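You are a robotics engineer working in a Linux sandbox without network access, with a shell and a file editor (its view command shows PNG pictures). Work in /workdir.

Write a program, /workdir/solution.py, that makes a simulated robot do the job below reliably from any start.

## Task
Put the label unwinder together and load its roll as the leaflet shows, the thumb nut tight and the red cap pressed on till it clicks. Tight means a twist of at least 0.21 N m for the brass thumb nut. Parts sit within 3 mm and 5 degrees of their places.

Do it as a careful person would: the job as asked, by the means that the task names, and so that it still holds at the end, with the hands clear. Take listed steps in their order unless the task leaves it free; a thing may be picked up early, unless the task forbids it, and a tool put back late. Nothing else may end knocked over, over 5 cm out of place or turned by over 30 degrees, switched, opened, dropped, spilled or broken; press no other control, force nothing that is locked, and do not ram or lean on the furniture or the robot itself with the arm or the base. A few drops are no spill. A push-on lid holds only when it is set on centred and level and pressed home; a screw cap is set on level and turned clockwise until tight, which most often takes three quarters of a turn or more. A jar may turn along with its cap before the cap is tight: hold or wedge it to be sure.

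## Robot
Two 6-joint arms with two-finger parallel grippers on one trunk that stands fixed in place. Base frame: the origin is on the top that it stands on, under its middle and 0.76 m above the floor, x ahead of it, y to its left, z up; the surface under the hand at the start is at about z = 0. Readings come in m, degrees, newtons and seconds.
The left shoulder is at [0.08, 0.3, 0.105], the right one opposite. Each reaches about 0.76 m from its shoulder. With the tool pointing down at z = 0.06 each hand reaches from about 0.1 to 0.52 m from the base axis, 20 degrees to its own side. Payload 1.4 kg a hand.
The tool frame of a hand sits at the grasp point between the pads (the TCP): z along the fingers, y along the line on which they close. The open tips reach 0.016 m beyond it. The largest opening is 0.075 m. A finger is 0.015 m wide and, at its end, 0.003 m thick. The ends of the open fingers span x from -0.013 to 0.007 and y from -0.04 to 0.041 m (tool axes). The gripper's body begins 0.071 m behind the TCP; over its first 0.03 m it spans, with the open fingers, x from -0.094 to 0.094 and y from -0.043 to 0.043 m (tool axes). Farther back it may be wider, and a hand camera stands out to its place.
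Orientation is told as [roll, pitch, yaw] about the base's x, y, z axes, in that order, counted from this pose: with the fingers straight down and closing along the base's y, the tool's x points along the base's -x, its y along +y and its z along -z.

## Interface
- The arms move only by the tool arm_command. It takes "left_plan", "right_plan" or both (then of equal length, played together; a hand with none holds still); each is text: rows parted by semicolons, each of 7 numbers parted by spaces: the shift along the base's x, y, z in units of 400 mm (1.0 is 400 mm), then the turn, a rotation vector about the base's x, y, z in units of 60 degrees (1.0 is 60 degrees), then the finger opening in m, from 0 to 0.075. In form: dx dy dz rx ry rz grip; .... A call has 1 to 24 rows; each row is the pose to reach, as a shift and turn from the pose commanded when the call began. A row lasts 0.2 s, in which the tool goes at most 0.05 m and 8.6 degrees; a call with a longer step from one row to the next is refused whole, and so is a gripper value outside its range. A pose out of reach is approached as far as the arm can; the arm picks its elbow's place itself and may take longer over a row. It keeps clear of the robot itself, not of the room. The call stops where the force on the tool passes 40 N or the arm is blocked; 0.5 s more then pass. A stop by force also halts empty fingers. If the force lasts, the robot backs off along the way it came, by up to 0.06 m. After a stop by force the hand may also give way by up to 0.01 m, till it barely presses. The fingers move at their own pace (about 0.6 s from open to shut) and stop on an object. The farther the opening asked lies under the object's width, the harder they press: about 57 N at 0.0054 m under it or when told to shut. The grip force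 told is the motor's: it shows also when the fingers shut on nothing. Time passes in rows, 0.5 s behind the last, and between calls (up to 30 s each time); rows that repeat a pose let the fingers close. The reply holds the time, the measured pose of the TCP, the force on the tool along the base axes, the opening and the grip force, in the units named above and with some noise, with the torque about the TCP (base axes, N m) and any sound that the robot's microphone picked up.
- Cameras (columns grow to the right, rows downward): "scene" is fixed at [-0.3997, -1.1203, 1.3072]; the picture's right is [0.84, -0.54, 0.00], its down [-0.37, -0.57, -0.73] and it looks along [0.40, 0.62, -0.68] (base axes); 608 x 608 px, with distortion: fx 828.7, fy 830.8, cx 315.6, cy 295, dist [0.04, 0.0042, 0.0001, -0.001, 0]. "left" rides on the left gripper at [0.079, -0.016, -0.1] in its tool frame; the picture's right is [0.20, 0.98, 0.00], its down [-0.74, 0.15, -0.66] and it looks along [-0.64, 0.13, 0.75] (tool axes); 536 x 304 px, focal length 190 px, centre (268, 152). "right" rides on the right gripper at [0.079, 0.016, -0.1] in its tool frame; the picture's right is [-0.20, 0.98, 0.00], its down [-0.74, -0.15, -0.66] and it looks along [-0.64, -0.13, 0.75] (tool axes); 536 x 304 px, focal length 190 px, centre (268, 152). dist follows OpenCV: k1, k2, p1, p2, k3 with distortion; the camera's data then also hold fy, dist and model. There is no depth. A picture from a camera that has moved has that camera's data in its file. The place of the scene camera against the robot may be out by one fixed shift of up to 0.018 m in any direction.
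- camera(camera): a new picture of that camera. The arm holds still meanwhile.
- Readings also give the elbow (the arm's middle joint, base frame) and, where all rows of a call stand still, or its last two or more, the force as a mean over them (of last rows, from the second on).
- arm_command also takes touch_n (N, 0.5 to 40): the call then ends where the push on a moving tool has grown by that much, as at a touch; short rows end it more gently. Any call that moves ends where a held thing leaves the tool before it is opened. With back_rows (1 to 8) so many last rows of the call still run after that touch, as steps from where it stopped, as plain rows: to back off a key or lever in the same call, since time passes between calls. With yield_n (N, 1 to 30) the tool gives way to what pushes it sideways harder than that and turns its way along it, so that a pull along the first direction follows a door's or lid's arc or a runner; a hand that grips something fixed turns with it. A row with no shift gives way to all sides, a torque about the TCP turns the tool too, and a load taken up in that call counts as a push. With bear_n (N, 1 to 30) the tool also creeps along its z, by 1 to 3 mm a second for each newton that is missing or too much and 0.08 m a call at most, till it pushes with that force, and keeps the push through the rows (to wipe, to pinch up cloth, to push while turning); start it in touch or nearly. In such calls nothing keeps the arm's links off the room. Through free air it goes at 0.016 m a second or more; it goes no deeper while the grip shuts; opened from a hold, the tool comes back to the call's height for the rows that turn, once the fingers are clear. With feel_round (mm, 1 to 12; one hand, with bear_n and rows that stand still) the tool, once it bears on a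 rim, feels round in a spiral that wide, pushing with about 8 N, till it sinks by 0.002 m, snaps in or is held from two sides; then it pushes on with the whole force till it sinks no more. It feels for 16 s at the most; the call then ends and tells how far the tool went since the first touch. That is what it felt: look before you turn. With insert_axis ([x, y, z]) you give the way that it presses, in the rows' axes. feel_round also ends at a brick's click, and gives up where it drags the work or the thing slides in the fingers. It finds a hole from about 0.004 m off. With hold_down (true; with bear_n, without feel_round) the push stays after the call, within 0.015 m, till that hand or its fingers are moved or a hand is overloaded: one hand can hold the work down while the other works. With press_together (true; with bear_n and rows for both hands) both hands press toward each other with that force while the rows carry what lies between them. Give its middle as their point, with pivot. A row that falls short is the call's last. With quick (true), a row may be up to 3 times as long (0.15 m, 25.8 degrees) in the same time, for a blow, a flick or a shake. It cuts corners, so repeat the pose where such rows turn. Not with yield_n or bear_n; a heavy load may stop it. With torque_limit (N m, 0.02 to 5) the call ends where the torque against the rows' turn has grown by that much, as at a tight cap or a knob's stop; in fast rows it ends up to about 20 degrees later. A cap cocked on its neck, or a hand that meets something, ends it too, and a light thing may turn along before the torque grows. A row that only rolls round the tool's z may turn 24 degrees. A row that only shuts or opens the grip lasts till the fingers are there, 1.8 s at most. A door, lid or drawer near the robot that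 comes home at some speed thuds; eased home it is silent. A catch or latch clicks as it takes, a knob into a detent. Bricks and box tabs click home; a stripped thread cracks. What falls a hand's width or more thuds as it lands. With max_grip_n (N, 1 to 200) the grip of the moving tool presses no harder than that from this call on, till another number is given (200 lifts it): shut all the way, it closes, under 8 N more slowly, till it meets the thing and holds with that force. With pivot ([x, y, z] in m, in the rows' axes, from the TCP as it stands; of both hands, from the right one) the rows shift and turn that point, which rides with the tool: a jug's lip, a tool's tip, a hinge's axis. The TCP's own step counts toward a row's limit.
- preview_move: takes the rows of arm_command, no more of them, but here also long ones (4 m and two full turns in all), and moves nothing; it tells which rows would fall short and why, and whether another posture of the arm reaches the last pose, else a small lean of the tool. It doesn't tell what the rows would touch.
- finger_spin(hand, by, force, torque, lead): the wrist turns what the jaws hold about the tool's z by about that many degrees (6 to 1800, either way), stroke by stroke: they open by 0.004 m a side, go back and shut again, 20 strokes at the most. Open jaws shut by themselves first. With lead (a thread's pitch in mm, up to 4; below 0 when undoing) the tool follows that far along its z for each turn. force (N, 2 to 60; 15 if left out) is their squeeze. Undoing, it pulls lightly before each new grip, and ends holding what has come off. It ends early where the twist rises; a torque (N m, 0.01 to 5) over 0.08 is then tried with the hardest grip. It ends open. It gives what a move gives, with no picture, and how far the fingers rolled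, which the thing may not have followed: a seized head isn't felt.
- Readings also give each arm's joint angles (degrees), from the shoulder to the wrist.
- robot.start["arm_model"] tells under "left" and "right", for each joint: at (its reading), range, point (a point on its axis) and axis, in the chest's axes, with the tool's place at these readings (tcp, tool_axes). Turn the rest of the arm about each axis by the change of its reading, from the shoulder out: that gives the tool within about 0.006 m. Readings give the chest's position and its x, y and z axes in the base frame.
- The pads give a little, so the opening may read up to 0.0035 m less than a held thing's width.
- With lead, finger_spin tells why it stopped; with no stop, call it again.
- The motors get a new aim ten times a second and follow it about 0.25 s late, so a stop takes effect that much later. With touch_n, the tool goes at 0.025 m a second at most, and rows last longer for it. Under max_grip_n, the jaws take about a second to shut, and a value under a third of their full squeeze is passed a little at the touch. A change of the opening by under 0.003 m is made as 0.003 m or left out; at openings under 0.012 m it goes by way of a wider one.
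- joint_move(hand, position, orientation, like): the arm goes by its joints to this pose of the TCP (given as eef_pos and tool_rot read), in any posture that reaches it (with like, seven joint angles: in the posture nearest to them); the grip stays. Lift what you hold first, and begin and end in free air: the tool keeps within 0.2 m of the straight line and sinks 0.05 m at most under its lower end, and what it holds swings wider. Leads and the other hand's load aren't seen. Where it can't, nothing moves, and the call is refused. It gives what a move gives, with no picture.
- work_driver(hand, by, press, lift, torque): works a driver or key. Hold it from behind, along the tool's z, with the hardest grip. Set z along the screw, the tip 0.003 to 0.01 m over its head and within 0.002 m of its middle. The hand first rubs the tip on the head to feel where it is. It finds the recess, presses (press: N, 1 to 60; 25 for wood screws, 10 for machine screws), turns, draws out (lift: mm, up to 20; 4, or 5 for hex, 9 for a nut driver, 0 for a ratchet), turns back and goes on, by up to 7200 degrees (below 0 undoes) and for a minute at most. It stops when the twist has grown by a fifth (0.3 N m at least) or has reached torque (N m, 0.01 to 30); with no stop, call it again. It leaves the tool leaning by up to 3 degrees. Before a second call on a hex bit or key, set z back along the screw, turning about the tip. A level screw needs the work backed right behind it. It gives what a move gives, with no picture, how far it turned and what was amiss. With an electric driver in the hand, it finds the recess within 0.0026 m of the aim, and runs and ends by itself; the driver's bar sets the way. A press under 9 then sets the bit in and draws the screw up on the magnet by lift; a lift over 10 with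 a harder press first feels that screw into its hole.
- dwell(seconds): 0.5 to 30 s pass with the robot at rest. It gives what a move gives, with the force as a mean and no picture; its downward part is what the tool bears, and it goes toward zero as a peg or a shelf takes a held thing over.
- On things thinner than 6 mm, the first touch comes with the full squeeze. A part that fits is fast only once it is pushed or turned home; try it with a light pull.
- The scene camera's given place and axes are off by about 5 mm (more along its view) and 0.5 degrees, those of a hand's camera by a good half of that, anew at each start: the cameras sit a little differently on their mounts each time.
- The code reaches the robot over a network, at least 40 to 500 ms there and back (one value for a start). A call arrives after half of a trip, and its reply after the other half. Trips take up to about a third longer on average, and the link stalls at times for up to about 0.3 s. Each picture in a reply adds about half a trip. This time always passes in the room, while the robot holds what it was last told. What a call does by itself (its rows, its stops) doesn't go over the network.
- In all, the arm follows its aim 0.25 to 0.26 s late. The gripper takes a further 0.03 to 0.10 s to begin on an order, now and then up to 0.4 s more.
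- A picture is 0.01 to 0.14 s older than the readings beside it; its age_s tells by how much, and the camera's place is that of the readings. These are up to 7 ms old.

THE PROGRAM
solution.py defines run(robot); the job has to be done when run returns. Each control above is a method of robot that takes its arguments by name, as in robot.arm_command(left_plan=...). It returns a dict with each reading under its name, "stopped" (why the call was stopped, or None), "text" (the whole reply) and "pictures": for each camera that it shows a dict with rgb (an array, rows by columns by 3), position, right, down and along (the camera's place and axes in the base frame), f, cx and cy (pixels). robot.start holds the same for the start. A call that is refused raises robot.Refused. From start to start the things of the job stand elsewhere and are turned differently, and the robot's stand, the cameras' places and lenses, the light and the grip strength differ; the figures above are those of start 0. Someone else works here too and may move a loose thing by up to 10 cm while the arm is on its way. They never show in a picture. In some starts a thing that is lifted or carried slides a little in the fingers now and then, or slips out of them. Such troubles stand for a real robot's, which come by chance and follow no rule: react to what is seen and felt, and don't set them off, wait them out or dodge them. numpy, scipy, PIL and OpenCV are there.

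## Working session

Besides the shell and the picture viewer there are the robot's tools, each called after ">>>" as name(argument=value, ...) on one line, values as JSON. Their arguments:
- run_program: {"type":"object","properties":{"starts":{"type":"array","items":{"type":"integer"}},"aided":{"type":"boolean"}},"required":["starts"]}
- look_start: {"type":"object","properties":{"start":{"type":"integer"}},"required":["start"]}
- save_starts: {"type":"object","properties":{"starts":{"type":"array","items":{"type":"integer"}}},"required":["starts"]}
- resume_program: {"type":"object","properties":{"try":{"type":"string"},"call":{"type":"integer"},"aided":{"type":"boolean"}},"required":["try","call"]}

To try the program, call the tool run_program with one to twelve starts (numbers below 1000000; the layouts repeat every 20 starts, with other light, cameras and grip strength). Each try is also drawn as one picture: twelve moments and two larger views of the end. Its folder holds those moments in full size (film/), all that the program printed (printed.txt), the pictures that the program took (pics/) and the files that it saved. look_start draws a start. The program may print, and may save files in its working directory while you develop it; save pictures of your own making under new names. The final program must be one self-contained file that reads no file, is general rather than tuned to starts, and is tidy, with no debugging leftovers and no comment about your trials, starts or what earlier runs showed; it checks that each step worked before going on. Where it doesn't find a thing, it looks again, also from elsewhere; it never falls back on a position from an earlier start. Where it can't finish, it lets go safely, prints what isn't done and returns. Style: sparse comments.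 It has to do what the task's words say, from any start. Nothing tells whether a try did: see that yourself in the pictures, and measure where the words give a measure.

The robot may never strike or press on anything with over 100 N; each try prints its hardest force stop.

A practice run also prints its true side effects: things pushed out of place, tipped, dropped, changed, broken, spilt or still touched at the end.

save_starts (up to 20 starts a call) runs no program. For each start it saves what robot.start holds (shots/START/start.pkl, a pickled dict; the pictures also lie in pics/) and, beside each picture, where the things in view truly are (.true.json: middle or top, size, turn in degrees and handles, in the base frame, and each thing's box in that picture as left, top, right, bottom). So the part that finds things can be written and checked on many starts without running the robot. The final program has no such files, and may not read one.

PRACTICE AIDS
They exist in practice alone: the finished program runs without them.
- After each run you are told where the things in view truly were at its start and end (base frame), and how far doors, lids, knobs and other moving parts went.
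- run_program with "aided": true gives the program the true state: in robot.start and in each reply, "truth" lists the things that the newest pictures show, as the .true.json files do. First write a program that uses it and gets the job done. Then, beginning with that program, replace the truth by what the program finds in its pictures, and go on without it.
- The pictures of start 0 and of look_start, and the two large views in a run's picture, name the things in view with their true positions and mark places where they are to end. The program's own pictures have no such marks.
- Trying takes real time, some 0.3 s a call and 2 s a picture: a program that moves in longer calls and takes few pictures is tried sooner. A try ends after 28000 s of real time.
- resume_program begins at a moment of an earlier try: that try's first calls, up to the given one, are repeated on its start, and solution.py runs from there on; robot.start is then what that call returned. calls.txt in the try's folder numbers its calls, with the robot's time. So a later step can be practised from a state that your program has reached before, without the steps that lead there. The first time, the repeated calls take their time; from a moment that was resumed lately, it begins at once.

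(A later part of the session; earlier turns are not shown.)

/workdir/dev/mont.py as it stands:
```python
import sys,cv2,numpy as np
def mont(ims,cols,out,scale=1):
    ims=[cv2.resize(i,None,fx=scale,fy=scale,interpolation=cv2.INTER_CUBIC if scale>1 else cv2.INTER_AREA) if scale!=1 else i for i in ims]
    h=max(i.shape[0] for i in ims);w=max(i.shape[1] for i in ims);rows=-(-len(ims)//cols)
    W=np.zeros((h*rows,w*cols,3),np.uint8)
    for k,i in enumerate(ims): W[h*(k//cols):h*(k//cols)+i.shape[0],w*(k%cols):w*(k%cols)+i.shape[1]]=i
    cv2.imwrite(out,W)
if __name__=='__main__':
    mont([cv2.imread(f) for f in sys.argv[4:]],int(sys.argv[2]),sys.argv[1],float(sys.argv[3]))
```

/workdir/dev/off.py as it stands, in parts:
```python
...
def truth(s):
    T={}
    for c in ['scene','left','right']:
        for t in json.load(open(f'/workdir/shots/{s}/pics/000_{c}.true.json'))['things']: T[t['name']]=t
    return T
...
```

```bash
cd /workdir/runs/008_start1 && grep -E "^#(50|5[0-9]|6[0-9]|7[0-2]|8[4-9]|9[0-9]|14[6-9]|15[0-9]|16[01]) (track|adopt)" printed.txt | cut -c1-120 | head -60; cd /workdir/dev; python3 - <<'E'
from off import *
for s in range(20):
    T=truth(s);names=[n for n in T if not any(k in n for k in ['flange','roll','collar','nut','cap','base','card','parts tray'])]
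    print(s,[(n[:14],T[n]['centre'][:2],T[n]['size'],T[n]['yaw']) for n in names if 'stand' not in n and 'divider' not in n and abs(T[n]['centre'][1])<.75 and T[n]['centre'][0]<.7][:3])
E
```

```text
#50 track base FAIL sup 0.49 sh 0.31 su 1.4 re 14.0 [206.5  -3.7   0. ] true [0.215, -0.009, 0.053]
#50 adopt blue hub flange OK sup 0.89 sh 1.00 su 1.0 re 3.0 [307.9 358.9   4.5] true [0.31, 0.357, 0.017]
#50 adopt orange top flange OK sup 0.96 sh 1.00 su 1.0 re 3.0 [434.4 374.4   4. ] true [0.437, 0.369, 0.013]
#52 track blue hub flange OK sup 0.87 sh 1.00 su 1.8 re 8.7 [304.8 361.3   4.7] true [0.31, 0.357, 0.017]
#52 track orange top flange OK sup 0.97 sh 0.91 su 0.7 re 2.5 [432.1 377.6   4.3] true [0.437, 0.369, 0.013]
#54 track blue hub flange OK sup 0.85 sh 1.00 su 1.7 re 5.6 [302.6 360.4   4.7] true [0.31, 0.357, 0.017]
#54 track orange top flange OK sup 0.91 sh 0.89 su 0.8 re 2.5 [429.8 375.8   4.5] true [0.437, 0.369, 0.013]
#56 track blue hub flange OK sup 0.90 sh 1.00 su 1.5 re 3.2 [302.4 359.8   4.5] true [0.31, 0.357, 0.017]
#56 track orange top flange OK sup 0.99 sh 0.64 su 1.2 re 2.5 [430.1 375.5   4.6] true [0.437, 0.369, 0.013]
#58 track blue hub flange OK sup 0.90 sh 1.00 su 1.7 re 3.1 [300.8 360.1   4.8] true [0.31, 0.357, 0.017]
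#60 track blue hub flange OK sup 0.88 sh 1.00 su 2.3 re 2.5 [301.1 360.7   4.8] true [0.31, 0.357, 0.017]
#60 track orange top flange OK sup 0.97 sh 0.91 su 0.6 re 2.5 [428.2 375.1   4.9] true [0.437, 0.369, 0.013]
#62 track base OK sup 0.99 sh 0.86 su 2.0 re 14.0 [208.1  -7.4   0. ] true [0.215, -0.009, 0.053]
#64 track base OK sup 0.99 sh 0.71 su 3.1 re 2.5 [208.3  -7.1   0. ] true [0.215, -0.009, 0.053]
#66 track base OK sup 1.00 sh 0.73 su 1.5 re 2.5 [208.  -7.   0.] true [0.215, -0.009, 0.053]
#68 track base OK sup 1.00 sh 0.96 su 3.2 re 2.5 [208.3  -6.6   0. ] true [0.215, -0.009, 0.053]
#70 track base OK sup 1.00 sh 0.93 su 2.3 re 2.5 [208.1  -6.7   0. ] true [0.215, -0.009, 0.053]
#72 track blue hub flange OK sup 0.86 sh 1.00 su 1.0 re 2.5 [300.7 359.6   5.5] true [0.31, 0.357, 0.017]
#72 track orange top flange OK sup 0.99 sh 0.65 su 1.1 re 2.5 [427.9 372.6   5.8] true [0.437, 0.369, 0.013]
#84 track base OK sup 1.00 sh 0.37 su 1.4 re 2.5 [208.4  -6.7   0. ] true [0.215, -0.009, 0.053]
#84 track blue hub flange OK sup 0.80 sh 0.88 su 2.9 re 2.5 [239.8  15.5 129.1] true [0.248, 0.012, 0.14]
#86 track base OK sup 1.00 sh 0.40 su 1.6 re 2.5 [208.4  -6.7   0. ] true [0.215, -0.009, 0.053]
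#86 track blue hub flange OK sup 0.82 sh 0.88 su 1.9 re 2.5 [236.8  13.3 117.2] true [0.244, 0.01, 0.129]
#88 track base OK sup 1.00 sh 0.43 su 1.3 re 2.5 [208.4  -6.7   0. ] true [0.215, -0.009, 0.053]
#88 track blue hub flange OK sup 0.81 sh 0.88 su 1.3 re 2.5 [236.2  13.6 110.6] true [0.244, 0.01, 0.122]
#90 track base OK sup 1.00 sh 0.43 su 2.3 re 2.5 [208.3  -6.6   0. ] true [0.215, -0.009, 0.053]
#90 track blue hub flange OK sup 0.80 sh 0.88 su 1.1 re 2.5 [236.4  13.5 110. ] true [0.244, 0.01, 0.122]
#92 track base OK sup 1.00 sh 0.44 su 1.3 re 2.5 [208.3  -6.6   0. ] true [0.215, -0.009, 0.053]
#92 track blue hub flange OK sup 0.80 sh 0.88 su 1.0 re 2.5 [236.4  13.3 105.5] true [0.244, 0.01, 0.117]
#94 track base OK sup 1.00 sh 0.81 su 2.8 re 2.5 [208.   -6.7   0. ] true [0.215, -0.009, 0.053]
#94 track blue hub flange OK sup 0.84 sh 0.75 su 0.8 re 2.5 [236.1  13.7  27.1] true [0.244, 0.01, 0.039]
#97 track base OK sup 0.99 sh 0.71 su 1.7 re 2.5 [208.   -6.7   0. ] true [0.215, -0.009, 0.053]
#97 track blue hub flange OK sup 0.82 sh 0.79 su 1.7 re 7.7 [236.   13.2  26.4] true [0.244, 0.01, 0.039]
#99 track base OK sup 0.98 sh 0.64 su 1.1 re 2.5 [207.9  -6.7   0. ] true [0.215, -0.009, 0.053]
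#99 track blue hub flange OK sup 0.91 sh 0.88 su 0.3 re 2.5 [236.   13.2  26.5] true [0.244, 0.01, 0.039]
#146 track base OK sup 0.98 sh 0.40 su 0.7 re 2.5 [208.2  -6.7   0. ] true [0.215, -0.009, 0.053]
#146 track orange top flange OK sup 0.87 sh 0.95 su 0.6 re 2.5 [237.9  15.1 125.8] true [0.246, 0.012, 0.132]
#148 track base OK sup 1.00 sh 0.42 su 0.9 re 2.5 [208.2  -6.7   0. ] true [0.215, -0.009, 0.053]
#148 track orange top flange OK sup 0.86 sh 0.95 su 0.4 re 2.5 [236.5  13.1 116.3] true [0.244, 0.01, 0.123]
#150 track base OK sup 0.99 sh 0.43 su 0.6 re 2.5 [208.2  -6.7   0. ] true [0.215, -0.009, 0.053]
#150 track orange top flange OK sup 0.86 sh 0.95 su 0.2 re 2.5 [236.5  13.4 110.7] true [0.244, 0.01, 0.117]
#152 track base OK sup 1.00 sh 0.43 su 0.5 re 2.5 [208.2  -6.7   0. ] true [0.215, -0.009, 0.053]
#152 track orange top flange OK sup 0.87 sh 0.95 su 0.2 re 2.5 [236.5  13.6 109.8] true [0.244, 0.01, 0.116]
#154 track base OK sup 1.00 sh 0.45 su 0.5 re 2.5 [208.1  -6.7   0. ] true [0.215, -0.009, 0.053]
#154 track orange top flange OK sup 0.86 sh 0.95 su 0.3 re 2.5 [236.4  13.5 104.5] true [0.244, 0.01, 0.111]
#156 track base OK sup 0.98 sh 0.52 su 3.1 re 2.5 [208.1  -6.7   0. ] true [0.215, -0.009, 0.053]
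#156 track orange top flange OK sup 0.83 sh 0.84 su 1.3 re 2.5 [236.4  13.7  72.7] true [0.244, 0.011, 0.08]
#159 track base OK sup 0.97 sh 0.50 su 2.7 re 2.5 [208.2  -6.8   0. ] true [0.215, -0.01, 0.053]
#159 track orange top flange OK sup 0.80 sh 0.80 su 1.8 re 7.9 [236.4  13.4  72.1] true [0.244, 0.01, 0.079]
#161 track base OK sup 1.00 sh 0.43 su 2.8 re 2.5 [208.   -6.8   0. ] true [0.215, -0.01, 0.053]
#161 track orange top flange OK sup 0.88 sh 0.88 su 3.1 re 2.5 [236.4  13.5  72.2] true [0.244, 0.01, 0.079]
0 []
1 []
2 []
3 [('tall carton', [0.367, 0.595], [0.25, 0.272, 0.285], -97.0)]
4 [('label unwinder', [0.545, -0.216], [0.42, 0.193, 0.265], -89.0), ('tall carton', [0.317, 0.545], [0.25, 0.272, 0.285], -97.0), ('flat carton', [0.623, 0.506], [0.22, 0.243, 0.105], -100.0)]
5 []
6 []
7 []
8 []
9 [('label unwinder', [0.52, -0.163], [0.42, 0.193, 0.265], -94.0), ('tall carton', [0.317, 0.595], [0.25, 0.272, 0.285], -97.0), ('flat carton', [0.623, 0.556], [0.22, 0.243, 0.105], -100.0)]
10 [('tall carton', [0.367, 0.595], [0.25, 0.272, 0.285], -97.0)]
11 [('tall carton', [0.367, 0.595], [0.25, 0.272, 0.285], -97.0)]
12 [('tall carton', [0.317, 0.545], [0.25, 0.272, 0.285], -97.0)]
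13 []
14 [('label unwinder', [0.528, 0.033], [0.42, 0.193, 0.265], -74.0)]
15 []
16 []
17 [('label unwinder', [0.497, -0.068], [0.42, 0.193, 0.265], -80.0)]
18 [('tall carton', [0.367, 0.545], [0.25, 0.272, 0.285], -97.0)]
19 []
```

```bash
cd /workdir/dev && ls -la && cat mk.sh && wc -l a_core.py b_vision.py c_find.py d_hand.py e_job.py f_run.py z_dev.py && cat a_core.py
```

```text
total 212
drwxr-xr-x 2 agent agent  4096 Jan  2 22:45 .
drwxr-xr-x 7 agent agent  4096 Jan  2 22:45 ..
-rw-r--r-- 1 agent agent  7260 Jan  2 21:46 a_core.py
-rw-r--r-- 1 agent agent 13747 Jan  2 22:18 b_vision.py
-rw-r--r-- 1 agent agent  2759 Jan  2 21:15 ba.py
-rw-r--r-- 1 agent agent  7100 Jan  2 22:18 c_find.py
-rw-r--r-- 1 agent agent  5463 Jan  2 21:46 d_hand.py
-rw-r--r-- 1 agent agent  3344 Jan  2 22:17 dimfit.py
-rw-r--r-- 1 agent agent   974 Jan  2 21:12 e1.py
-rw-r--r-- 1 agent agent  1895 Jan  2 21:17 e2.py
-rw-r--r-- 1 agent agent  2183 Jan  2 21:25 e3.py
-rw-r--r-- 1 agent agent   856 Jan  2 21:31 e4.py
-rw-r--r-- 1 agent agent  7454 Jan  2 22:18 e_job.py
-rw-r--r-- 1 agent agent  2175 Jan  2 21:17 exp_lib.py
-rw-r--r-- 1 agent agent  5094 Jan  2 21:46 f_run.py
-rw-r--r-- 1 agent agent  1953 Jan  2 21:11 kin.py
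-rwxr-xr-x 1 agent agent   191 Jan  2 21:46 mk.sh
-rw-r--r-- 1 agent agent   580 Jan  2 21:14 mont.py
-rw-r--r-- 1 agent agent  1588 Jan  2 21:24 off.py
-rw-r--r-- 1 agent agent  1018 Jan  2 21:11 reach.py
-rw-r--r-- 1 agent agent   461 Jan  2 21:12 reach2.py
-rw-r--r-- 1 agent agent   833 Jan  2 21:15 t1.py
-rw-r--r-- 1 agent agent  1404 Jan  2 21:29 t10.py
-rw-r--r-- 1 agent agent  2443 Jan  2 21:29 t11.py
-rw-r--r-- 1 agent agent   880 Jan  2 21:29 t12.py
-rw-r--r-- 1 agent agent   519 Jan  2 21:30 t13.py
-rw-r--r-- 1 agent agent   968 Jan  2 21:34 t14.py
-rw-r--r-- 1 agent agent  1249 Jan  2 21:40 t15.py
-rw-r--r-- 1 agent agent  1437 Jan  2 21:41 t16.py
-rw-r--r-- 1 agent agent  3048 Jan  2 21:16 t2.py
-rw-r--r-- 1 agent agent   788 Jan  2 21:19 t3.py
-rw-r--r-- 1 agent agent  1228 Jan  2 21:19 t4.py
-rw-r--r-- 1 agent agent   218 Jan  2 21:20 t5.py
-rw-r--r-- 1 agent agent   939 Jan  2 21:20 t6.py
-rw-r--r-- 1 agent agent  2349 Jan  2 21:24 t7.py
-rw-r--r-- 1 agent agent  1464 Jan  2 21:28 t8.py
-rw-r--r-- 1 agent agent  2204 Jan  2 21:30 t9.py
-rw-r--r-- 1 agent agent   907 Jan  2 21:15 vis.py
-rw-r--r-- 1 agent agent   488 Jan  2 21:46 x1.py
-rw-r--r-- 1 agent agent  1867 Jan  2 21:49 x2.py
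-rw-r--r-- 1 agent agent  1299 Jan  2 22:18 x3.py
-rw-r--r-- 1 agent agent  1496 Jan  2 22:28 x4.py
-rw-r--r-- 1 agent agent   918 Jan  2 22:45 x5.py
-rw-r--r-- 1 agent agent  5328 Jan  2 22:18 z_dev.py
#!/bin/bash
cd /workdir/dev && cat a_core.py b_vision.py c_find.py d_hand.py e_job.py f_run.py z_dev.py "$@" > ../solution.py && python3 -m py_compile ../solution.py && rm -rf ../__pycache__
  195 a_core.py
  277 b_vision.py
  122 c_find.py
  127 d_hand.py
  150 e_job.py
  109 f_run.py
   93 z_dev.py
 1073 total
"""Assembles the label unwinder: collar, blue flange, roll, orange flange, thumb nut, roller, cap.

The arms' readings are off by degrees, so every hand picture feeds one filter that tracks the joint
errors, the camera mounts and the places of all things from their edges.
"""
import cv2
import numpy as np
from scipy.ndimage import gaussian_filter1d
from scipy.spatial import ConvexHull
from scipy.spatial.transform import Rotation

MM = 0.001
DEG = np.pi / 180
UP = np.array([0.0, 0.0, 1.0])
JOINTS = [0, 1, 3, 4, 5, 6]

PLATE_HALF = np.array([0.1, 0.06])
PLATE_TOP = 0.014
TRAY_FLOOR = 0.004
SPINDLE = np.array([-0.035, 0.0, 0.107])
POST = np.array([0.0688, -0.0204, 0.087])
FOOT_TOP = 0.026


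def rot(vector):
    return cv2.Rodrigues(np.asarray(vector, float))[0]


def rotvec(matrix):
    return Rotation.from_matrix(matrix).as_rotvec()


def frame(position=(0, 0, 0), axes=None):
    pose = np.eye(4)
    pose[:3, 3] = position
    if axes is not None:
        pose[:3, :3] = axes
    return pose


def inverse(pose):
    return frame(-pose[:3, 3] @ pose[:3, :3], pose[:3, :3].T)


def apply(pose, points):
    return np.asarray(points) @ pose[:3, :3].T + pose[:3, 3]


def about(point, vector):
    axes = rot(vector)
    return frame(point - axes @ point, axes)


def unit(vectors):
    return vectors / (np.linalg.norm(vectors, axis=-1, keepdims=True) + 1e-12)


def heading(angle):
    return np.array([np.cos(angle), np.sin(angle), 0.0])


def wrap(angle):
    return (angle + np.pi) % (2 * np.pi) - np.pi


def tool_axes(yaw, lean=0.0, roll=0.0):
    """Fingers down, their tips leaning towards the heading yaw."""
    return rot(UP * yaw) @ rot([0, -lean, 0]) @ rot([roll, 0, 0]) @ np.diag([-1.0, 1.0, -1.0])


class Belief:
    """One Gaussian over all that is estimated."""

    def __init__(self):
        self.mean = np.zeros(0)
        self.cov = np.zeros((0, 0))

    def add(self, sigma, mean=0.0):
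        old, new = len(self.mean), len(sigma)
        self.mean = np.pad(self.mean, (0, new))
        self.cov = np.pad(self.cov, (0, new))
        index = np.arange(old, old + new)
        self.reset(index, mean, sigma)
        return index

    def reset(self, index, mean, sigma):
        self.mean[index] = mean
        self.cov[index, :] = 0
        self.cov[:, index] = 0
        self.cov[index, index] = np.square(sigma)

    def loosen(self, index, sigma):
        self.cov[index, index] += np.square(sigma)

    def fade(self, index, keep, sigma):
        self.mean[index] *= keep
        self.cov[index, :] *= keep[:, None]
        self.cov[:, index] *= keep
        self.loosen(index, sigma * np.sqrt(1 - keep ** 2))

    def sigma(self, index):
        return np.sqrt(self.cov[index, index])


class Chain:
    """The arm's nominal kinematics."""

    def __init__(self, start, side):
        model = start["arm_model"][side]
        chest = frame(start["chest position"], np.array(start["chest axes"], float).T)
        self.zero = np.array(model["at"])[JOINTS] * DEG
        self.limits = np.array(model["range"])[JOINTS] * DEG
        self.points = apply(chest, np.array(model["point"])[JOINTS])
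        self.axes = unit(np.array(model["axis"])[JOINTS] @ chest[:3, :3].T)
        self.tool = chest @ frame(model["tcp"], rot(rotvec(np.array(model["tool_axes"]).T)))
        self.root = self.points[0] * [1, 1, 0]

    def forward(self, angles):
        pose, points, axes = np.eye(4), [], []
        for point, axis, change in zip(self.points, self.axes, angles - self.zero):
            points.append(apply(pose, point))
            axes.append(pose[:3, :3] @ axis)
            pose = pose @ about(point, axis * change)
        return pose @ self.tool, np.array(points), np.array(axes)

    def polar(self, position):
        offset = position[:2] - self.root[:2]
        return np.hypot(*offset), np.arctan2(offset[1], offset[0])

    def solve(self, goal, margin=3 * DEG):
        """Joint angles for the pose, and whether they reach it with that margin to the joints' limits."""
        bearing = self.polar(goal[:3, 3])[1]
        yaw = np.arctan2(-goal[0, 1], goal[1, 1])
        angles = np.array([bearing * self.axes[0, 2], 0.3, 1.4, 1.3, np.pi / 2, wrap(yaw - bearing) * self.axes[5, 2]])
        low, high = self.limits[:, 0] + margin, self.limits[:, 1] - margin
        low[2] = 20 * DEG
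        for _ in range(10):
            pose, points, axes = self.forward(angles)
            error = np.r_[goal[:3, 3] - pose[:3, 3], rotvec(goal[:3, :3] @ pose[:3, :3].T)]
            if np.abs(error).max() < 5e-4:
                return angles, True
            jacobian = np.vstack([np.cross(axes, pose[:3, 3] - points).T, axes.T])
            step = np.linalg.solve(jacobian.T @ jacobian + 1e-6 * np.eye(6), jacobian.T @ error)
            angles = np.clip(angles + step / max(1.0, np.abs(step).max() / 0.5), low, high)
        return angles, False


class Posture:
    """A read tool pose with the joint axes about which its errors act."""

    def __init__(self, chain, angles, read):
        self.angles, self.read = angles, read
        _, self.points, self.axes = chain.forward(angles)
        weight_at = apply(read, [-0.04, 0, -0.12])
        self.levers = np.sum(self.axes * np.cross(weight_at - self.points, -UP), axis=1)


class ArmErrors:
    """The arm's stand, joint offsets, sag under gravity and play, and the camera's mount."""

    PLAY = np.array([0.1, 0.06, 0.05, 0.06, 0.06, 0.1]) * DEG

    def __init__(self, belief, side):
        self.belief = belief
        sign = 1.0 if side == "right" else -1.0
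        along = [-0.6431, -0.133 * sign, 0.7542]
        right = [-0.2026 * sign, 0.9793, 0.0]
        axes = rot(rotvec(np.array([right, np.cross(along, right), along]).T))
        self.nominal_mount = frame([0.0786 + 0.0004 * sign, 0.0162 * sign, -0.1004], axes)
        self.offset = belief.add(np.array([0.4, 0.6, 0.5, 2.2, 1.5, 2.0]) * DEG,
                                 np.array([0, 0.4, 0, 0.5, 0, 0]) * DEG)
        self.sag = belief.add(np.array([0, 1, 1, 5, 3, 0]) * DEG, np.array([0, 0.6, 0.3, 2, 0, 0]) * DEG)
        self.play = belief.add(self.PLAY)
        self.mount = belief.add([1.6 * MM] * 3 + [0.3 * DEG] * 3)
        self.stand = belief.add([9 * MM, 4 * MM, 2 * MM, 0.3 * DEG, 0.3 * DEG], [0, 0, 0, 0, -0.5 * DEG])
        self.index = np.r_[self.offset, self.sag, self.play, self.mount, self.stand]
        self.last_angles = None

    def moved_to(self, angles):
        if self.last_angles is not None:
            keep = 0.9 * np.exp(-np.abs(angles - self.last_angles) / (10 * DEG))
            self.belief.fade(self.play, keep, self.PLAY)
        self.last_angles = angles

    def tool(self, posture, x):
        pose = frame(x[self.stand[:3]]) @ about(posture.points[0], np.r_[x[self.stand[3:]], 0])
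        errors = x[self.offset] + x[self.play] + x[self.sag] * posture.levers
        for point, axis, error in zip(posture.points, posture.axes, errors):
            pose = pose @ about(point, axis * error)
        return pose @ posture.read

    def camera(self, x):
        """The camera in the tool frame."""
        shift, turn = x[self.mount[:3]], x[self.mount[3:]]
        return frame(self.nominal_mount[:3, 3] + shift, rot(turn) @ self.nominal_mount[:3, :3])
```

```bash
cd /workdir/dev && cat b_vision.py c_find.py
```

```text
class Outline:
    """Points on a thing's edges. Polarity 1 is brighter inside, -1 darker inside, 0 either."""

    def __init__(self):
        self.pieces = []

    def add(self, points, tangents, polarity=0, bias=0.2):
        count = len(points)
        self.pieces.append((points, unit(np.broadcast_to(tangents, (count, 3))), np.full(count, polarity),
                            np.full(count, bias), np.full(count, len(self.pieces))))

    def line(self, start, end, step=2 * MM, **kind):
        start, end = np.asarray(start, float), np.asarray(end, float)
        count = max(2, int(np.linalg.norm(end - start) / step))
        self.add(start + np.outer((np.arange(count) + 0.5) / count, end - start), end - start, **kind)

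    def arc(self, centre, radius, middle=0.0, half=np.pi, **kind):
        count = int(np.clip(2 * half * radius / (1.5 * MM), 10, 72))
        angles = middle + half * (2 * (np.arange(count) + 0.5) / count - 1)
        radial = np.c_[np.cos(angles), np.sin(angles), np.zeros(count)]
        self.add(centre + radius * radial, np.cross(UP, radial), **kind)

    def cylinder(self, axis, radius, low, high, eye, rims=True, bias=0.2):
        offset = eye[:2] - axis[:2]
        facing = np.arctan2(offset[1], offset[0])
        half = np.arccos(min(1.0, radius / max(np.hypot(*offset), 1e-6)))
        foot, top = np.r_[axis[:2], low], np.r_[axis[:2], high]
        tall = high - low > 5 * MM
        if rims:
            self.arc(top, radius, facing + np.pi, np.pi - half, bias=bias)
        if half > 0.3 and tall:
            if rims:
                self.arc(top, radius, facing, half, bias=2 * bias)
                self.arc(foot, radius, facing, half, bias=2 * bias)
            for sign in (1, -1):
                side = radius * heading(facing + sign * half)
                self.line(foot + side + 2 * MM * UP, top + side - 2 * MM * UP, bias=bias * 1.5)
        elif half > 0.3 and rims:
            self.arc(top, radius, facing, half, bias=4 * bias)

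    def arrays(self):
        return [np.concatenate(column) for column in zip(*self.pieces)]


class Thing:
    """A rigid thing that lies in the room, sits on another thing or is held by a hand."""

    def __init__(self, belief, name):
        self.belief, self.name = belief, name
        self.index = belief.add(np.zeros(6))
        self.parent, self.anchor = None, None

    def put(self, anchor, shift, tilt=0.0, spin=0.0, parent=None):
        self.parent, self.anchor = parent, anchor
        self.belief.reset(self.index, 0.0, np.r_[np.broadcast_to(shift, 3), tilt, tilt, spin])

    def local(self, x):
        return self.anchor @ frame(x[self.index[:3]], rot(x[self.index[3:]]))

    def pose(self, x=None):
        x = self.belief.mean if x is None else x
        return self.local(x) if self.parent is None else self.parent.pose(x) @ self.local(x)

    def variables(self):
        return np.r_[self.index, self.parent.index] if isinstance(self.parent, Thing) else self.index


class Part(Thing):
    """Coaxial cylinders (radius, bottom, top), with the origin in the middle of the underside."""

    def __init__(self, belief, name, sections, bore, tint, gripped=0, grip_bottom=0):
        super().__init__(belief, name)
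        self.tint = tint
        self.solids = [(np.zeros(2), *(np.array(section) * MM)) for section in sections]
        self.bore = bore * MM
        self.radius, self.height = self.solids[0][1], self.solids[-1][3]
        self.grip_radius, self.grip_bottom = self.solids[gripped][1], grip_bottom * MM

    def looks_right(self, colour):
        """Whether the colours' ratios of red and of blue to green lie in the part's ranges."""
        ratios = np.log((colour[..., [0, 2]] + 5) / (colour[..., [1]] + 5))
        low, high = np.array(self.tint).T
        return ((ratios > low) & (ratios < high)).all(axis=-1)

    def outline(self, eye):
        outline = Outline()
        for solid in self.solids:
            outline.cylinder(*solid, eye)
        if self.bore:
            outline.arc(self.height * UP, self.bore, polarity=-1, bias=0.4)
        return outline


class Base(Thing):
    solids = [(SPINDLE[:2], 3.8 * MM, PLATE_TOP, SPINDLE[2]),
              (POST[:2], 8 * MM, PLATE_TOP, FOOT_TOP),
              (POST[:2], 2.8 * MM, FOOT_TOP, POST[2])]
    corners = np.c_[PLATE_HALF * [[-1, -1], [1, -1], [1, 1], [-1, 1]], np.full(4, PLATE_TOP)]
    with_posts = True

    def outline(self, eye):
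        outline = Outline()
        for start, end in zip(self.corners, np.roll(self.corners, -1, axis=0)):
            side_shows = (eye - start) @ np.cross(end - start, UP) > 0
            outline.line(start, end, step=3 * MM, polarity=1, bias=0.4 if side_shows else 0.12)
        if self.with_posts:
            for solid in self.solids[::2]:
                outline.cylinder(*solid, eye, rims=False, bias=0.4)
        return outline


FINGER = np.array([[x, y, z] for x, z, thick in [(-7, 12, 2), (5, 12, 2), (8, 5, 3), (-15, 1, 3), (9, -25, 9),
                                                 (10, -66, 25), (-62, -66, 25)] for y in (0, thick)]) * MM
FINGER_FACES = ConvexHull(FINGER).equations


def behind_cylinder(points, eye, axis, radius, low, high):
    """Whether the sight lines from the points to the eye pass through an upright cylinder."""
    ray = eye - points
    rise = np.where(np.abs(ray[:, 2]) < 1e-9, 1e-9, ray[:, 2])
    ends = np.sort(np.c_[low - points[:, 2], high - points[:, 2]] / rise[:, None], axis=1)
    first, last = np.maximum(ends[:, 0], 0), np.minimum(ends[:, 1], 1)
    offset = points[:, :2] - axis
    nearest = np.clip(-np.sum(offset * ray[:, :2], axis=1) / np.sum(ray[:, :2] ** 2, axis=1), first, last)
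    return (first < last) & (np.linalg.norm(offset + nearest[:, None] * ray[:, :2], axis=1) < radius)


def behind_fingers(points, eye, opening, margin):
    """The same for the two fingers, in the tool frame."""
    hidden = np.zeros(len(points), bool)
    for sign in (1, -1):
        start, end = (np.atleast_2d(p) * [1, sign, 1] - [0, opening / 2, 0] for p in (points, eye))
        out_start, out_end = (p @ FINGER_FACES[:, :3].T + FINGER_FACES[:, 3] - margin for p in (start, end))
        cross = out_start / (out_start - out_end + 1e-12)
        enter = np.where(out_start > 0, np.where(out_end > 0, 2, cross), 0).max(axis=1)
        leave = np.where(out_end > 0, cross, 1).min(axis=1)
        hidden |= enter < leave
    return hidden


class Shot:
    """A hand camera's picture with the readings that go with it."""

    BODY_ROW = 228

    def __init__(self, picture, hand):
        self.hand, self.opening = hand, hand.opening
        self.rgb = np.asarray(picture["rgb"], np.float32)
        self.focal, self.centre = picture["f"], np.array([picture["cx"], picture["cy"]], float)
        axes = rot(rotvec(np.array([picture[key] for key in ("right", "down", "along")]).T))
        read = frame(picture["position"], axes) @ inverse(hand.errors.nominal_mount)
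        self.posture = Posture(hand.chain, hand.angles, read)

    def camera(self, x):
        return self.hand.errors.tool(self.posture, x) @ self.hand.errors.camera(x)

    def view(self, thing, x):
        """The thing's pose in the camera's frame."""
        if thing.parent is self.hand:
            return inverse(self.hand.errors.camera(x)) @ thing.local(x)
        return inverse(self.camera(x)) @ thing.pose(x)

    def pixels(self, points):
        return points[..., :2] / np.maximum(points[..., 2:], 1e-3) * self.focal + self.centre

    def sample(self, pixels, image=None):
        grid = (pixels - 0.5).astype(np.float32)
        return cv2.remap(self.rgb if image is None else image, grid[..., 0], grid[..., 1], cv2.INTER_LINEAR,
                         borderMode=cv2.BORDER_REPLICATE)

    def clear(self, points, x, margin=2 * MM):
        """Whether points in the camera's frame are in the picture and not behind the hand."""
        pixels = self.pixels(points)
        inside = (points[:, 2] > 0.02) & (pixels > 2.5).all(axis=1) & (pixels[:, 0] < self.rgb.shape[1] - 2.5)
        mount = self.hand.errors.camera(x)
        return inside & (pixels[:, 1] < self.BODY_ROW) & ~behind_fingers(
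            apply(mount, points), mount[:3, 3], self.opening, margin)

    def find_edges(self, pixels, normals, polarity, reach):
        """Offsets along the normals to the likeliest edges, and their strengths."""
        step = 0.5
        along = np.arange(-np.ceil(reach) - 2, np.ceil(reach) + 2.1, step)
        grid = pixels[:, None] + along[:, None] * normals[:, None]
        sideways = normals[:, None, ::-1] * [-1, 1]
        profile = sum(self.sample(grid + k * sideways) for k in (-1, 0, 1)) / 3
        slope = gaussian_filter1d(profile, 1.3, axis=1, order=1, mode="nearest") / step
        strength = np.where(polarity[:, None] == 0, np.sqrt(np.mean(slope ** 2, axis=2)),
                            -polarity[:, None] * slope.mean(axis=2))
        middle = strength[:, 1:-1]
        peak = (middle >= strength[:, :-2]) & (middle > strength[:, 2:]) & (np.abs(along[1:-1]) <= reach + 0.5)
        rating = np.where(peak, middle * np.exp(-(along[1:-1] / reach) ** 2), 0)
        rows, best = np.arange(len(pixels)), rating.argmax(axis=1) + 1
        before, top, after = (strength[rows, best + k] for k in (-1, 0, 1))
        offset = along[best] + step * np.clip((before - after) / (2 * (before - 2 * top + after) - 1e-9), -1, 1)
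        return offset, np.where(rating.max(axis=1) > 0, top, 0)


class Trace:
    """A thing's visible edge points in one picture and where the picture has them."""

    def __init__(self, shot, thing, others, x, reach):
        self.shot, self.thing = shot, thing
        view = shot.view(thing, x)
        columns = thing.outline(inverse(view)[:3, 3]).arrays()
        points = apply(view, columns[0])
        seen = shot.clear(points, x, -0.7 * MM if thing.parent is shot.hand else 2 * MM)
        for other in others:
            to_other = inverse(shot.view(other, x))
            grow = -0.3 * MM if other is thing else 1.2 * MM
            for axis, radius, low, high in other.solids:
                seen &= ~behind_cylinder(apply(to_other, points), to_other[:3, 3], axis, radius + grow,
                                         low + 0.2 * MM, high - 0.2 * MM)
        self.share = seen.mean()
        self.points, tangents, polarity, self.bias, self.group = (column[seen] for column in columns)
        pixels = shot.pixels(points[seen])
        direction = unit(shot.pixels(apply(view, self.points + tangents * 1e-4)) - pixels)
        self.normals = direction[:, ::-1] * [-1, 1]
        offset, self.strength = (shot.find_edges(pixels, self.normals, polarity, reach) if seen.any()
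                                 else np.zeros((2, 0)))
        self.found = pixels + offset[:, None] * self.normals

    def misses(self, x):
        pixels = self.shot.pixels(apply(self.shot.view(self.thing, x), self.points))
        return np.sum((self.found - pixels) * self.normals, axis=1)

    def support(self, x):
        """The share of the visible points that lie on an edge."""
        good = (np.abs(self.misses(x)) < 0.9) & (self.strength > 2)
        return good.mean() if len(good) >= 12 else 0.0

    def normal_equations(self, x, index, reach):
        misses = self.misses(x)
        jacobian = np.zeros((len(misses), len(index)))
        for column, variable in enumerate(index):
            nudged = x.copy()
            nudged[variable] += 1e-6
            jacobian[:, column] = (misses - self.misses(nudged)) / 1e-6
        variance = 0.3 ** 2 + (2.5 / np.maximum(self.strength, 0.1)) ** 2 + (reach / 8) ** 2
        weight = (self.strength > 1.5) / variance / (1 + (misses / max(0.6, reach / 3)) ** 2)
        table = np.c_[jacobian, misses]
        moments = table.T @ (table * weight[:, None])
        for group in np.unique(self.group):
            # All points of one edge share an unknown bias, which is taken out here.
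            rows = self.group == group
            total = weight[rows] @ table[rows]
            moments -= np.outer(total, total) / (weight[rows].sum() + 1 / self.bias[rows][0] ** 2)
        return moments[:-1, :-1], moments[:-1, -1]


class Fit:
    """The update of the belief that fits some things' outlines to a picture."""

    def __init__(self, belief, shot, things, others=(), reach=3.0, guess=None):
        self.belief = belief
        index = np.unique(np.concatenate([shot.hand.errors.index] + [thing.variables() for thing in things]))
        prior, x = belief.cov[np.ix_(index, index)], belief.mean.copy() if guess is None else guess.copy()
        others = list(things) + [other for other in others if other not in things]
        reaches = [reach]
        while reaches[-1] > 1.6:
            reaches.append(max(1.5, reaches[-1] * 0.65))
        for reach in reaches + [1.5]:
            traces = [Trace(shot, thing, others, x, reach) for thing in things]
            for _ in range(2):
                information, pull = map(sum, zip(*(trace.normal_equations(x, index, reach) for trace in traces)))
                pull = pull + information @ (x - belief.mean)[index]
                shrink = np.linalg.inv(np.eye(len(index)) + information @ prior)
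                x = belief.mean + belief.cov[:, index] @ shrink @ pull
        self.x = x
        self.cov = belief.cov - belief.cov[:, index] @ shrink @ information @ belief.cov[index]
        self.surprise = float(np.sqrt(max(0.0, (shrink @ pull) @ prior @ (shrink @ pull))))
        self.traces = dict(zip(things, traces))
        self.support = {thing: trace.support(x) for thing, trace in self.traces.items()}

    def accept(self):
        self.belief.mean, self.belief.cov = self.x, (self.cov + self.cov.T) / 2


def ground_points(shot, height, step):
    """Where the sight lines of a grid of pixels meet a level plane."""
    camera = shot.camera(shot.hand.errors.belief.mean)
    columns, rows = np.meshgrid(np.arange(2, shot.rgb.shape[1] - 2, step), np.arange(2, shot.BODY_ROW, step))
    rays = np.c_[(np.c_[columns.ravel(), rows.ravel()] - shot.centre) / shot.focal, np.ones(columns.size)]
    rays = rays @ camera[:3, :3].T
    rays = rays[unit(rays)[:, 2] < -0.3]
    return camera[:3, 3] + rays * (height - camera[2, 3]) / rays[:, 2:]


def spun(points, angles):
    """The points turned about z by each of the angles."""
    cos, sin = np.cos(angles)[:, None], np.sin(angles)[:, None]
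    x, y, z = points.T
    return np.stack([cos * x - sin * y, sin * x + cos * y, z + 0 * cos], axis=-1).astype(np.float32)


def peaks(scores, places, apart, count):
    chosen, scores = [], scores.copy()
    while len(chosen) < count and len(scores) and scores.max() > 0:
        chosen.append(scores.argmax())
        scores[np.linalg.norm(places - places[chosen[-1]], axis=1) < apart] = 0
    return chosen


def open_view(shot):
    """A picture that is 1 where the room shows and 0 on the hand."""
    rows, columns = np.mgrid[0:shot.rgb.shape[0]:2, 0:shot.rgb.shape[1]:2] + 1.0
    rays = np.c_[(np.c_[columns.ravel(), rows.ravel()] - shot.centre) / shot.focal, np.ones(rows.size)]
    clear = shot.clear(rays * 0.3, shot.hand.errors.belief.mean).reshape(rows.shape)
    return cv2.resize(clear.astype(np.float32), shot.rgb.shape[1::-1], interpolation=cv2.INTER_NEAREST)


def plate_candidates(shot, count=4):
    """Poses at which a bright rectangle of the plate's size stands out from the top."""
    to_camera = inverse(shot.camera(shot.hand.errors.belief.mean)).astype(np.float32)
    grey, view = cv2.GaussianBlur(np.log(shot.rgb.mean(axis=2) + 10), (0, 0), 1.5), open_view(shot)
    places = ground_points(shot, PLATE_TOP, 5)
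    places = places[np.linalg.norm(places - inverse(to_camera)[:3, 3], axis=1) < 0.6].astype(np.float32)
    rim = np.array([[x, y, 0] for x in np.linspace(-0.8, 0.8, 6) for y in (-1, 1)]
                   + [[x, y, 0] for x in (-1, 1) for y in np.linspace(-0.7, 0.7, 4)]) * np.r_[PLATE_HALF, 0]
    outward = np.where(np.abs(rim) >= np.r_[PLATE_HALF, 1] - 1e-6, np.sign(rim), 0) * 9 * MM
    yaws, scores = np.arange(0, 180, 6) * DEG, []
    for inner, outer in zip(spun(rim - outward, yaws), spun(rim + outward, yaws)):
        inner, outer = (shot.pixels(apply(to_camera, places[:, None] + ring)) for ring in (inner, outer))
        seen = shot.sample(inner, view) * shot.sample(outer, view)
        step = np.clip((shot.sample(inner, grey) - shot.sample(outer, grey)) / 0.6, -1, 1)
        scores.append((np.where(seen > 0.5, step - 0.3, 0)).mean(axis=1))
    scores = np.array(scores)
    return [frame(places[i] * [1, 1, 0], rot(UP * yaws[scores[:, i].argmax()]))
            for i in peaks(scores.max(axis=0), places, 0.04, count)]


def edge_tensor(shot):
    """Per pixel, how clearly an edge runs there, as the cosine and sine of twice its normal's angle."""
    smooth = cv2.GaussianBlur(np.log(shot.rgb + 25), (0, 0), 0.9)
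    across, down = (cv2.Sobel(smooth, cv2.CV_32F, *order) / 8 for order in ((1, 0), (0, 1)))
    xx, yy, xy = (cv2.GaussianBlur(product.mean(axis=2), (0, 0), 0.6)
                  for product in (across * across, down * down, across * down))
    return np.dstack([xx - yy, 2 * xy]) / (xx + yy + 0.025 ** 2)[..., None]


def face_ring(part):
    inner = part.solids[1][1] if len(part.solids) > 1 else part.bore * 1.15
    radius = (part.radius + inner) / 2
    return np.array([radius * heading(angle) + part.solids[0][3] * UP for angle in np.arange(8) * np.pi / 4])


def part_candidates(shot, part, floor, near=None, within=0.15, count=3):
    """Places at which the part's outline and colour show, as (score, position), best first."""
    camera = shot.camera(shot.hand.errors.belief.mean)
    to_camera, eye = inverse(camera).astype(np.float32), camera[:3, 3]
    places = (ground_points(shot, floor + part.height, 1.5) - part.height * UP).astype(np.float32)
    keep = np.linalg.norm(places - eye, axis=1) < 0.55
    if near is not None:
        keep &= np.linalg.norm((places - near)[:, :2], axis=1) < within
    places, view, scores = places[keep], open_view(shot), []
    if not len(places):
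        return []
    standard_eye = np.array([0.16, 0, 0.2])
    points, tangents = part.outline(standard_eye).arrays()[:2]
    seen = ~np.any([behind_cylinder(points, standard_eye, axis, radius - 0.3 * MM, low, high - 0.2 * MM)
                    for axis, radius, low, high in part.solids], axis=0)
    chosen = np.flatnonzero(seen)[np.linspace(0, seen.sum() - 1, 40).astype(int)]
    points, tangents, tensor = points[chosen], tangents[chosen], edge_tensor(shot)
    for batch in np.array_split(places, len(places) // 8000 + 1):
        ring = shot.pixels(apply(to_camera, batch[:, None] + face_ring(part).astype(np.float32)))
        shows = shot.sample(ring, view) > 0.5
        colour = (shot.sample(ring) * shows[..., None]).sum(axis=1) / np.maximum(shows.sum(axis=1), 1)[:, None]
        likely = part.looks_right(colour) & (shows.sum(axis=1) >= 4)
        score = np.zeros(len(batch))
        if likely.any():
            batch, colour = batch[likely], colour[likely]
            facing = np.arctan2(eye[1] - batch[:, 1], eye[0] - batch[:, 0])
            pixels, ahead = (shot.pixels(apply(to_camera, batch[:, None] + spun(p, facing)))
                             for p in (points, points + tangents * MM))
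            u, v = np.moveaxis(unit(ahead - pixels), -1, 0)
            edges = shot.sample(pixels, tensor)
            match = (edges[..., 0] * (v * v - u * u) - edges[..., 1] * 2 * u * v) * shot.sample(pixels, view)
            score[likely] = match.mean(axis=1)
            if part.bore:
                middle = shot.sample(shot.pixels(apply(to_camera, batch[:, None] + part.height * UP)))[:, 0]
                darkness = np.clip(2 * (1 - (middle.mean(axis=1) + 5) / (colour.mean(axis=1) + 5)), 0, 1)
                score[likely] *= 0.6 + 0.4 * darkness
        scores.append(score)
    scores = np.concatenate(scores)
    return [(scores[i], places[i].astype(float)) for i in peaks(scores, places, part.radius, count)]


def posts_show(shot, pose):
    """How clearly the spindle and the post's foot stand out from a plate at this pose."""
    x = shot.hand.errors.belief.mean
    view, total = inverse(shot.camera(x)) @ pose, 0.0
    for axis, radius, heights in [(SPINDLE[:2], 4 * MM, (0.02, 0.05)), (POST[:2], 8 * MM, (0.016, 0.024))]:
        side = unit(np.cross(inverse(view)[:3, 3] - np.r_[axis, 0], UP)) * (radius + 4 * MM)
        points = apply(view, [[np.r_[axis, z] + k * side for k in (-1, 0, 1)] for z in np.linspace(*heights, 6)])
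        grey = np.log(shot.sample(shot.pixels(points)).mean(axis=2) + 10)
        seen = shot.clear(points.reshape(-1, 3), x).reshape(-1, 3).all(axis=1)
        total += np.mean(np.clip(np.abs(grey[:, ::2] - grey[:, 1:2]).min(axis=1), 0, 0.3) * seen)
    return total
```

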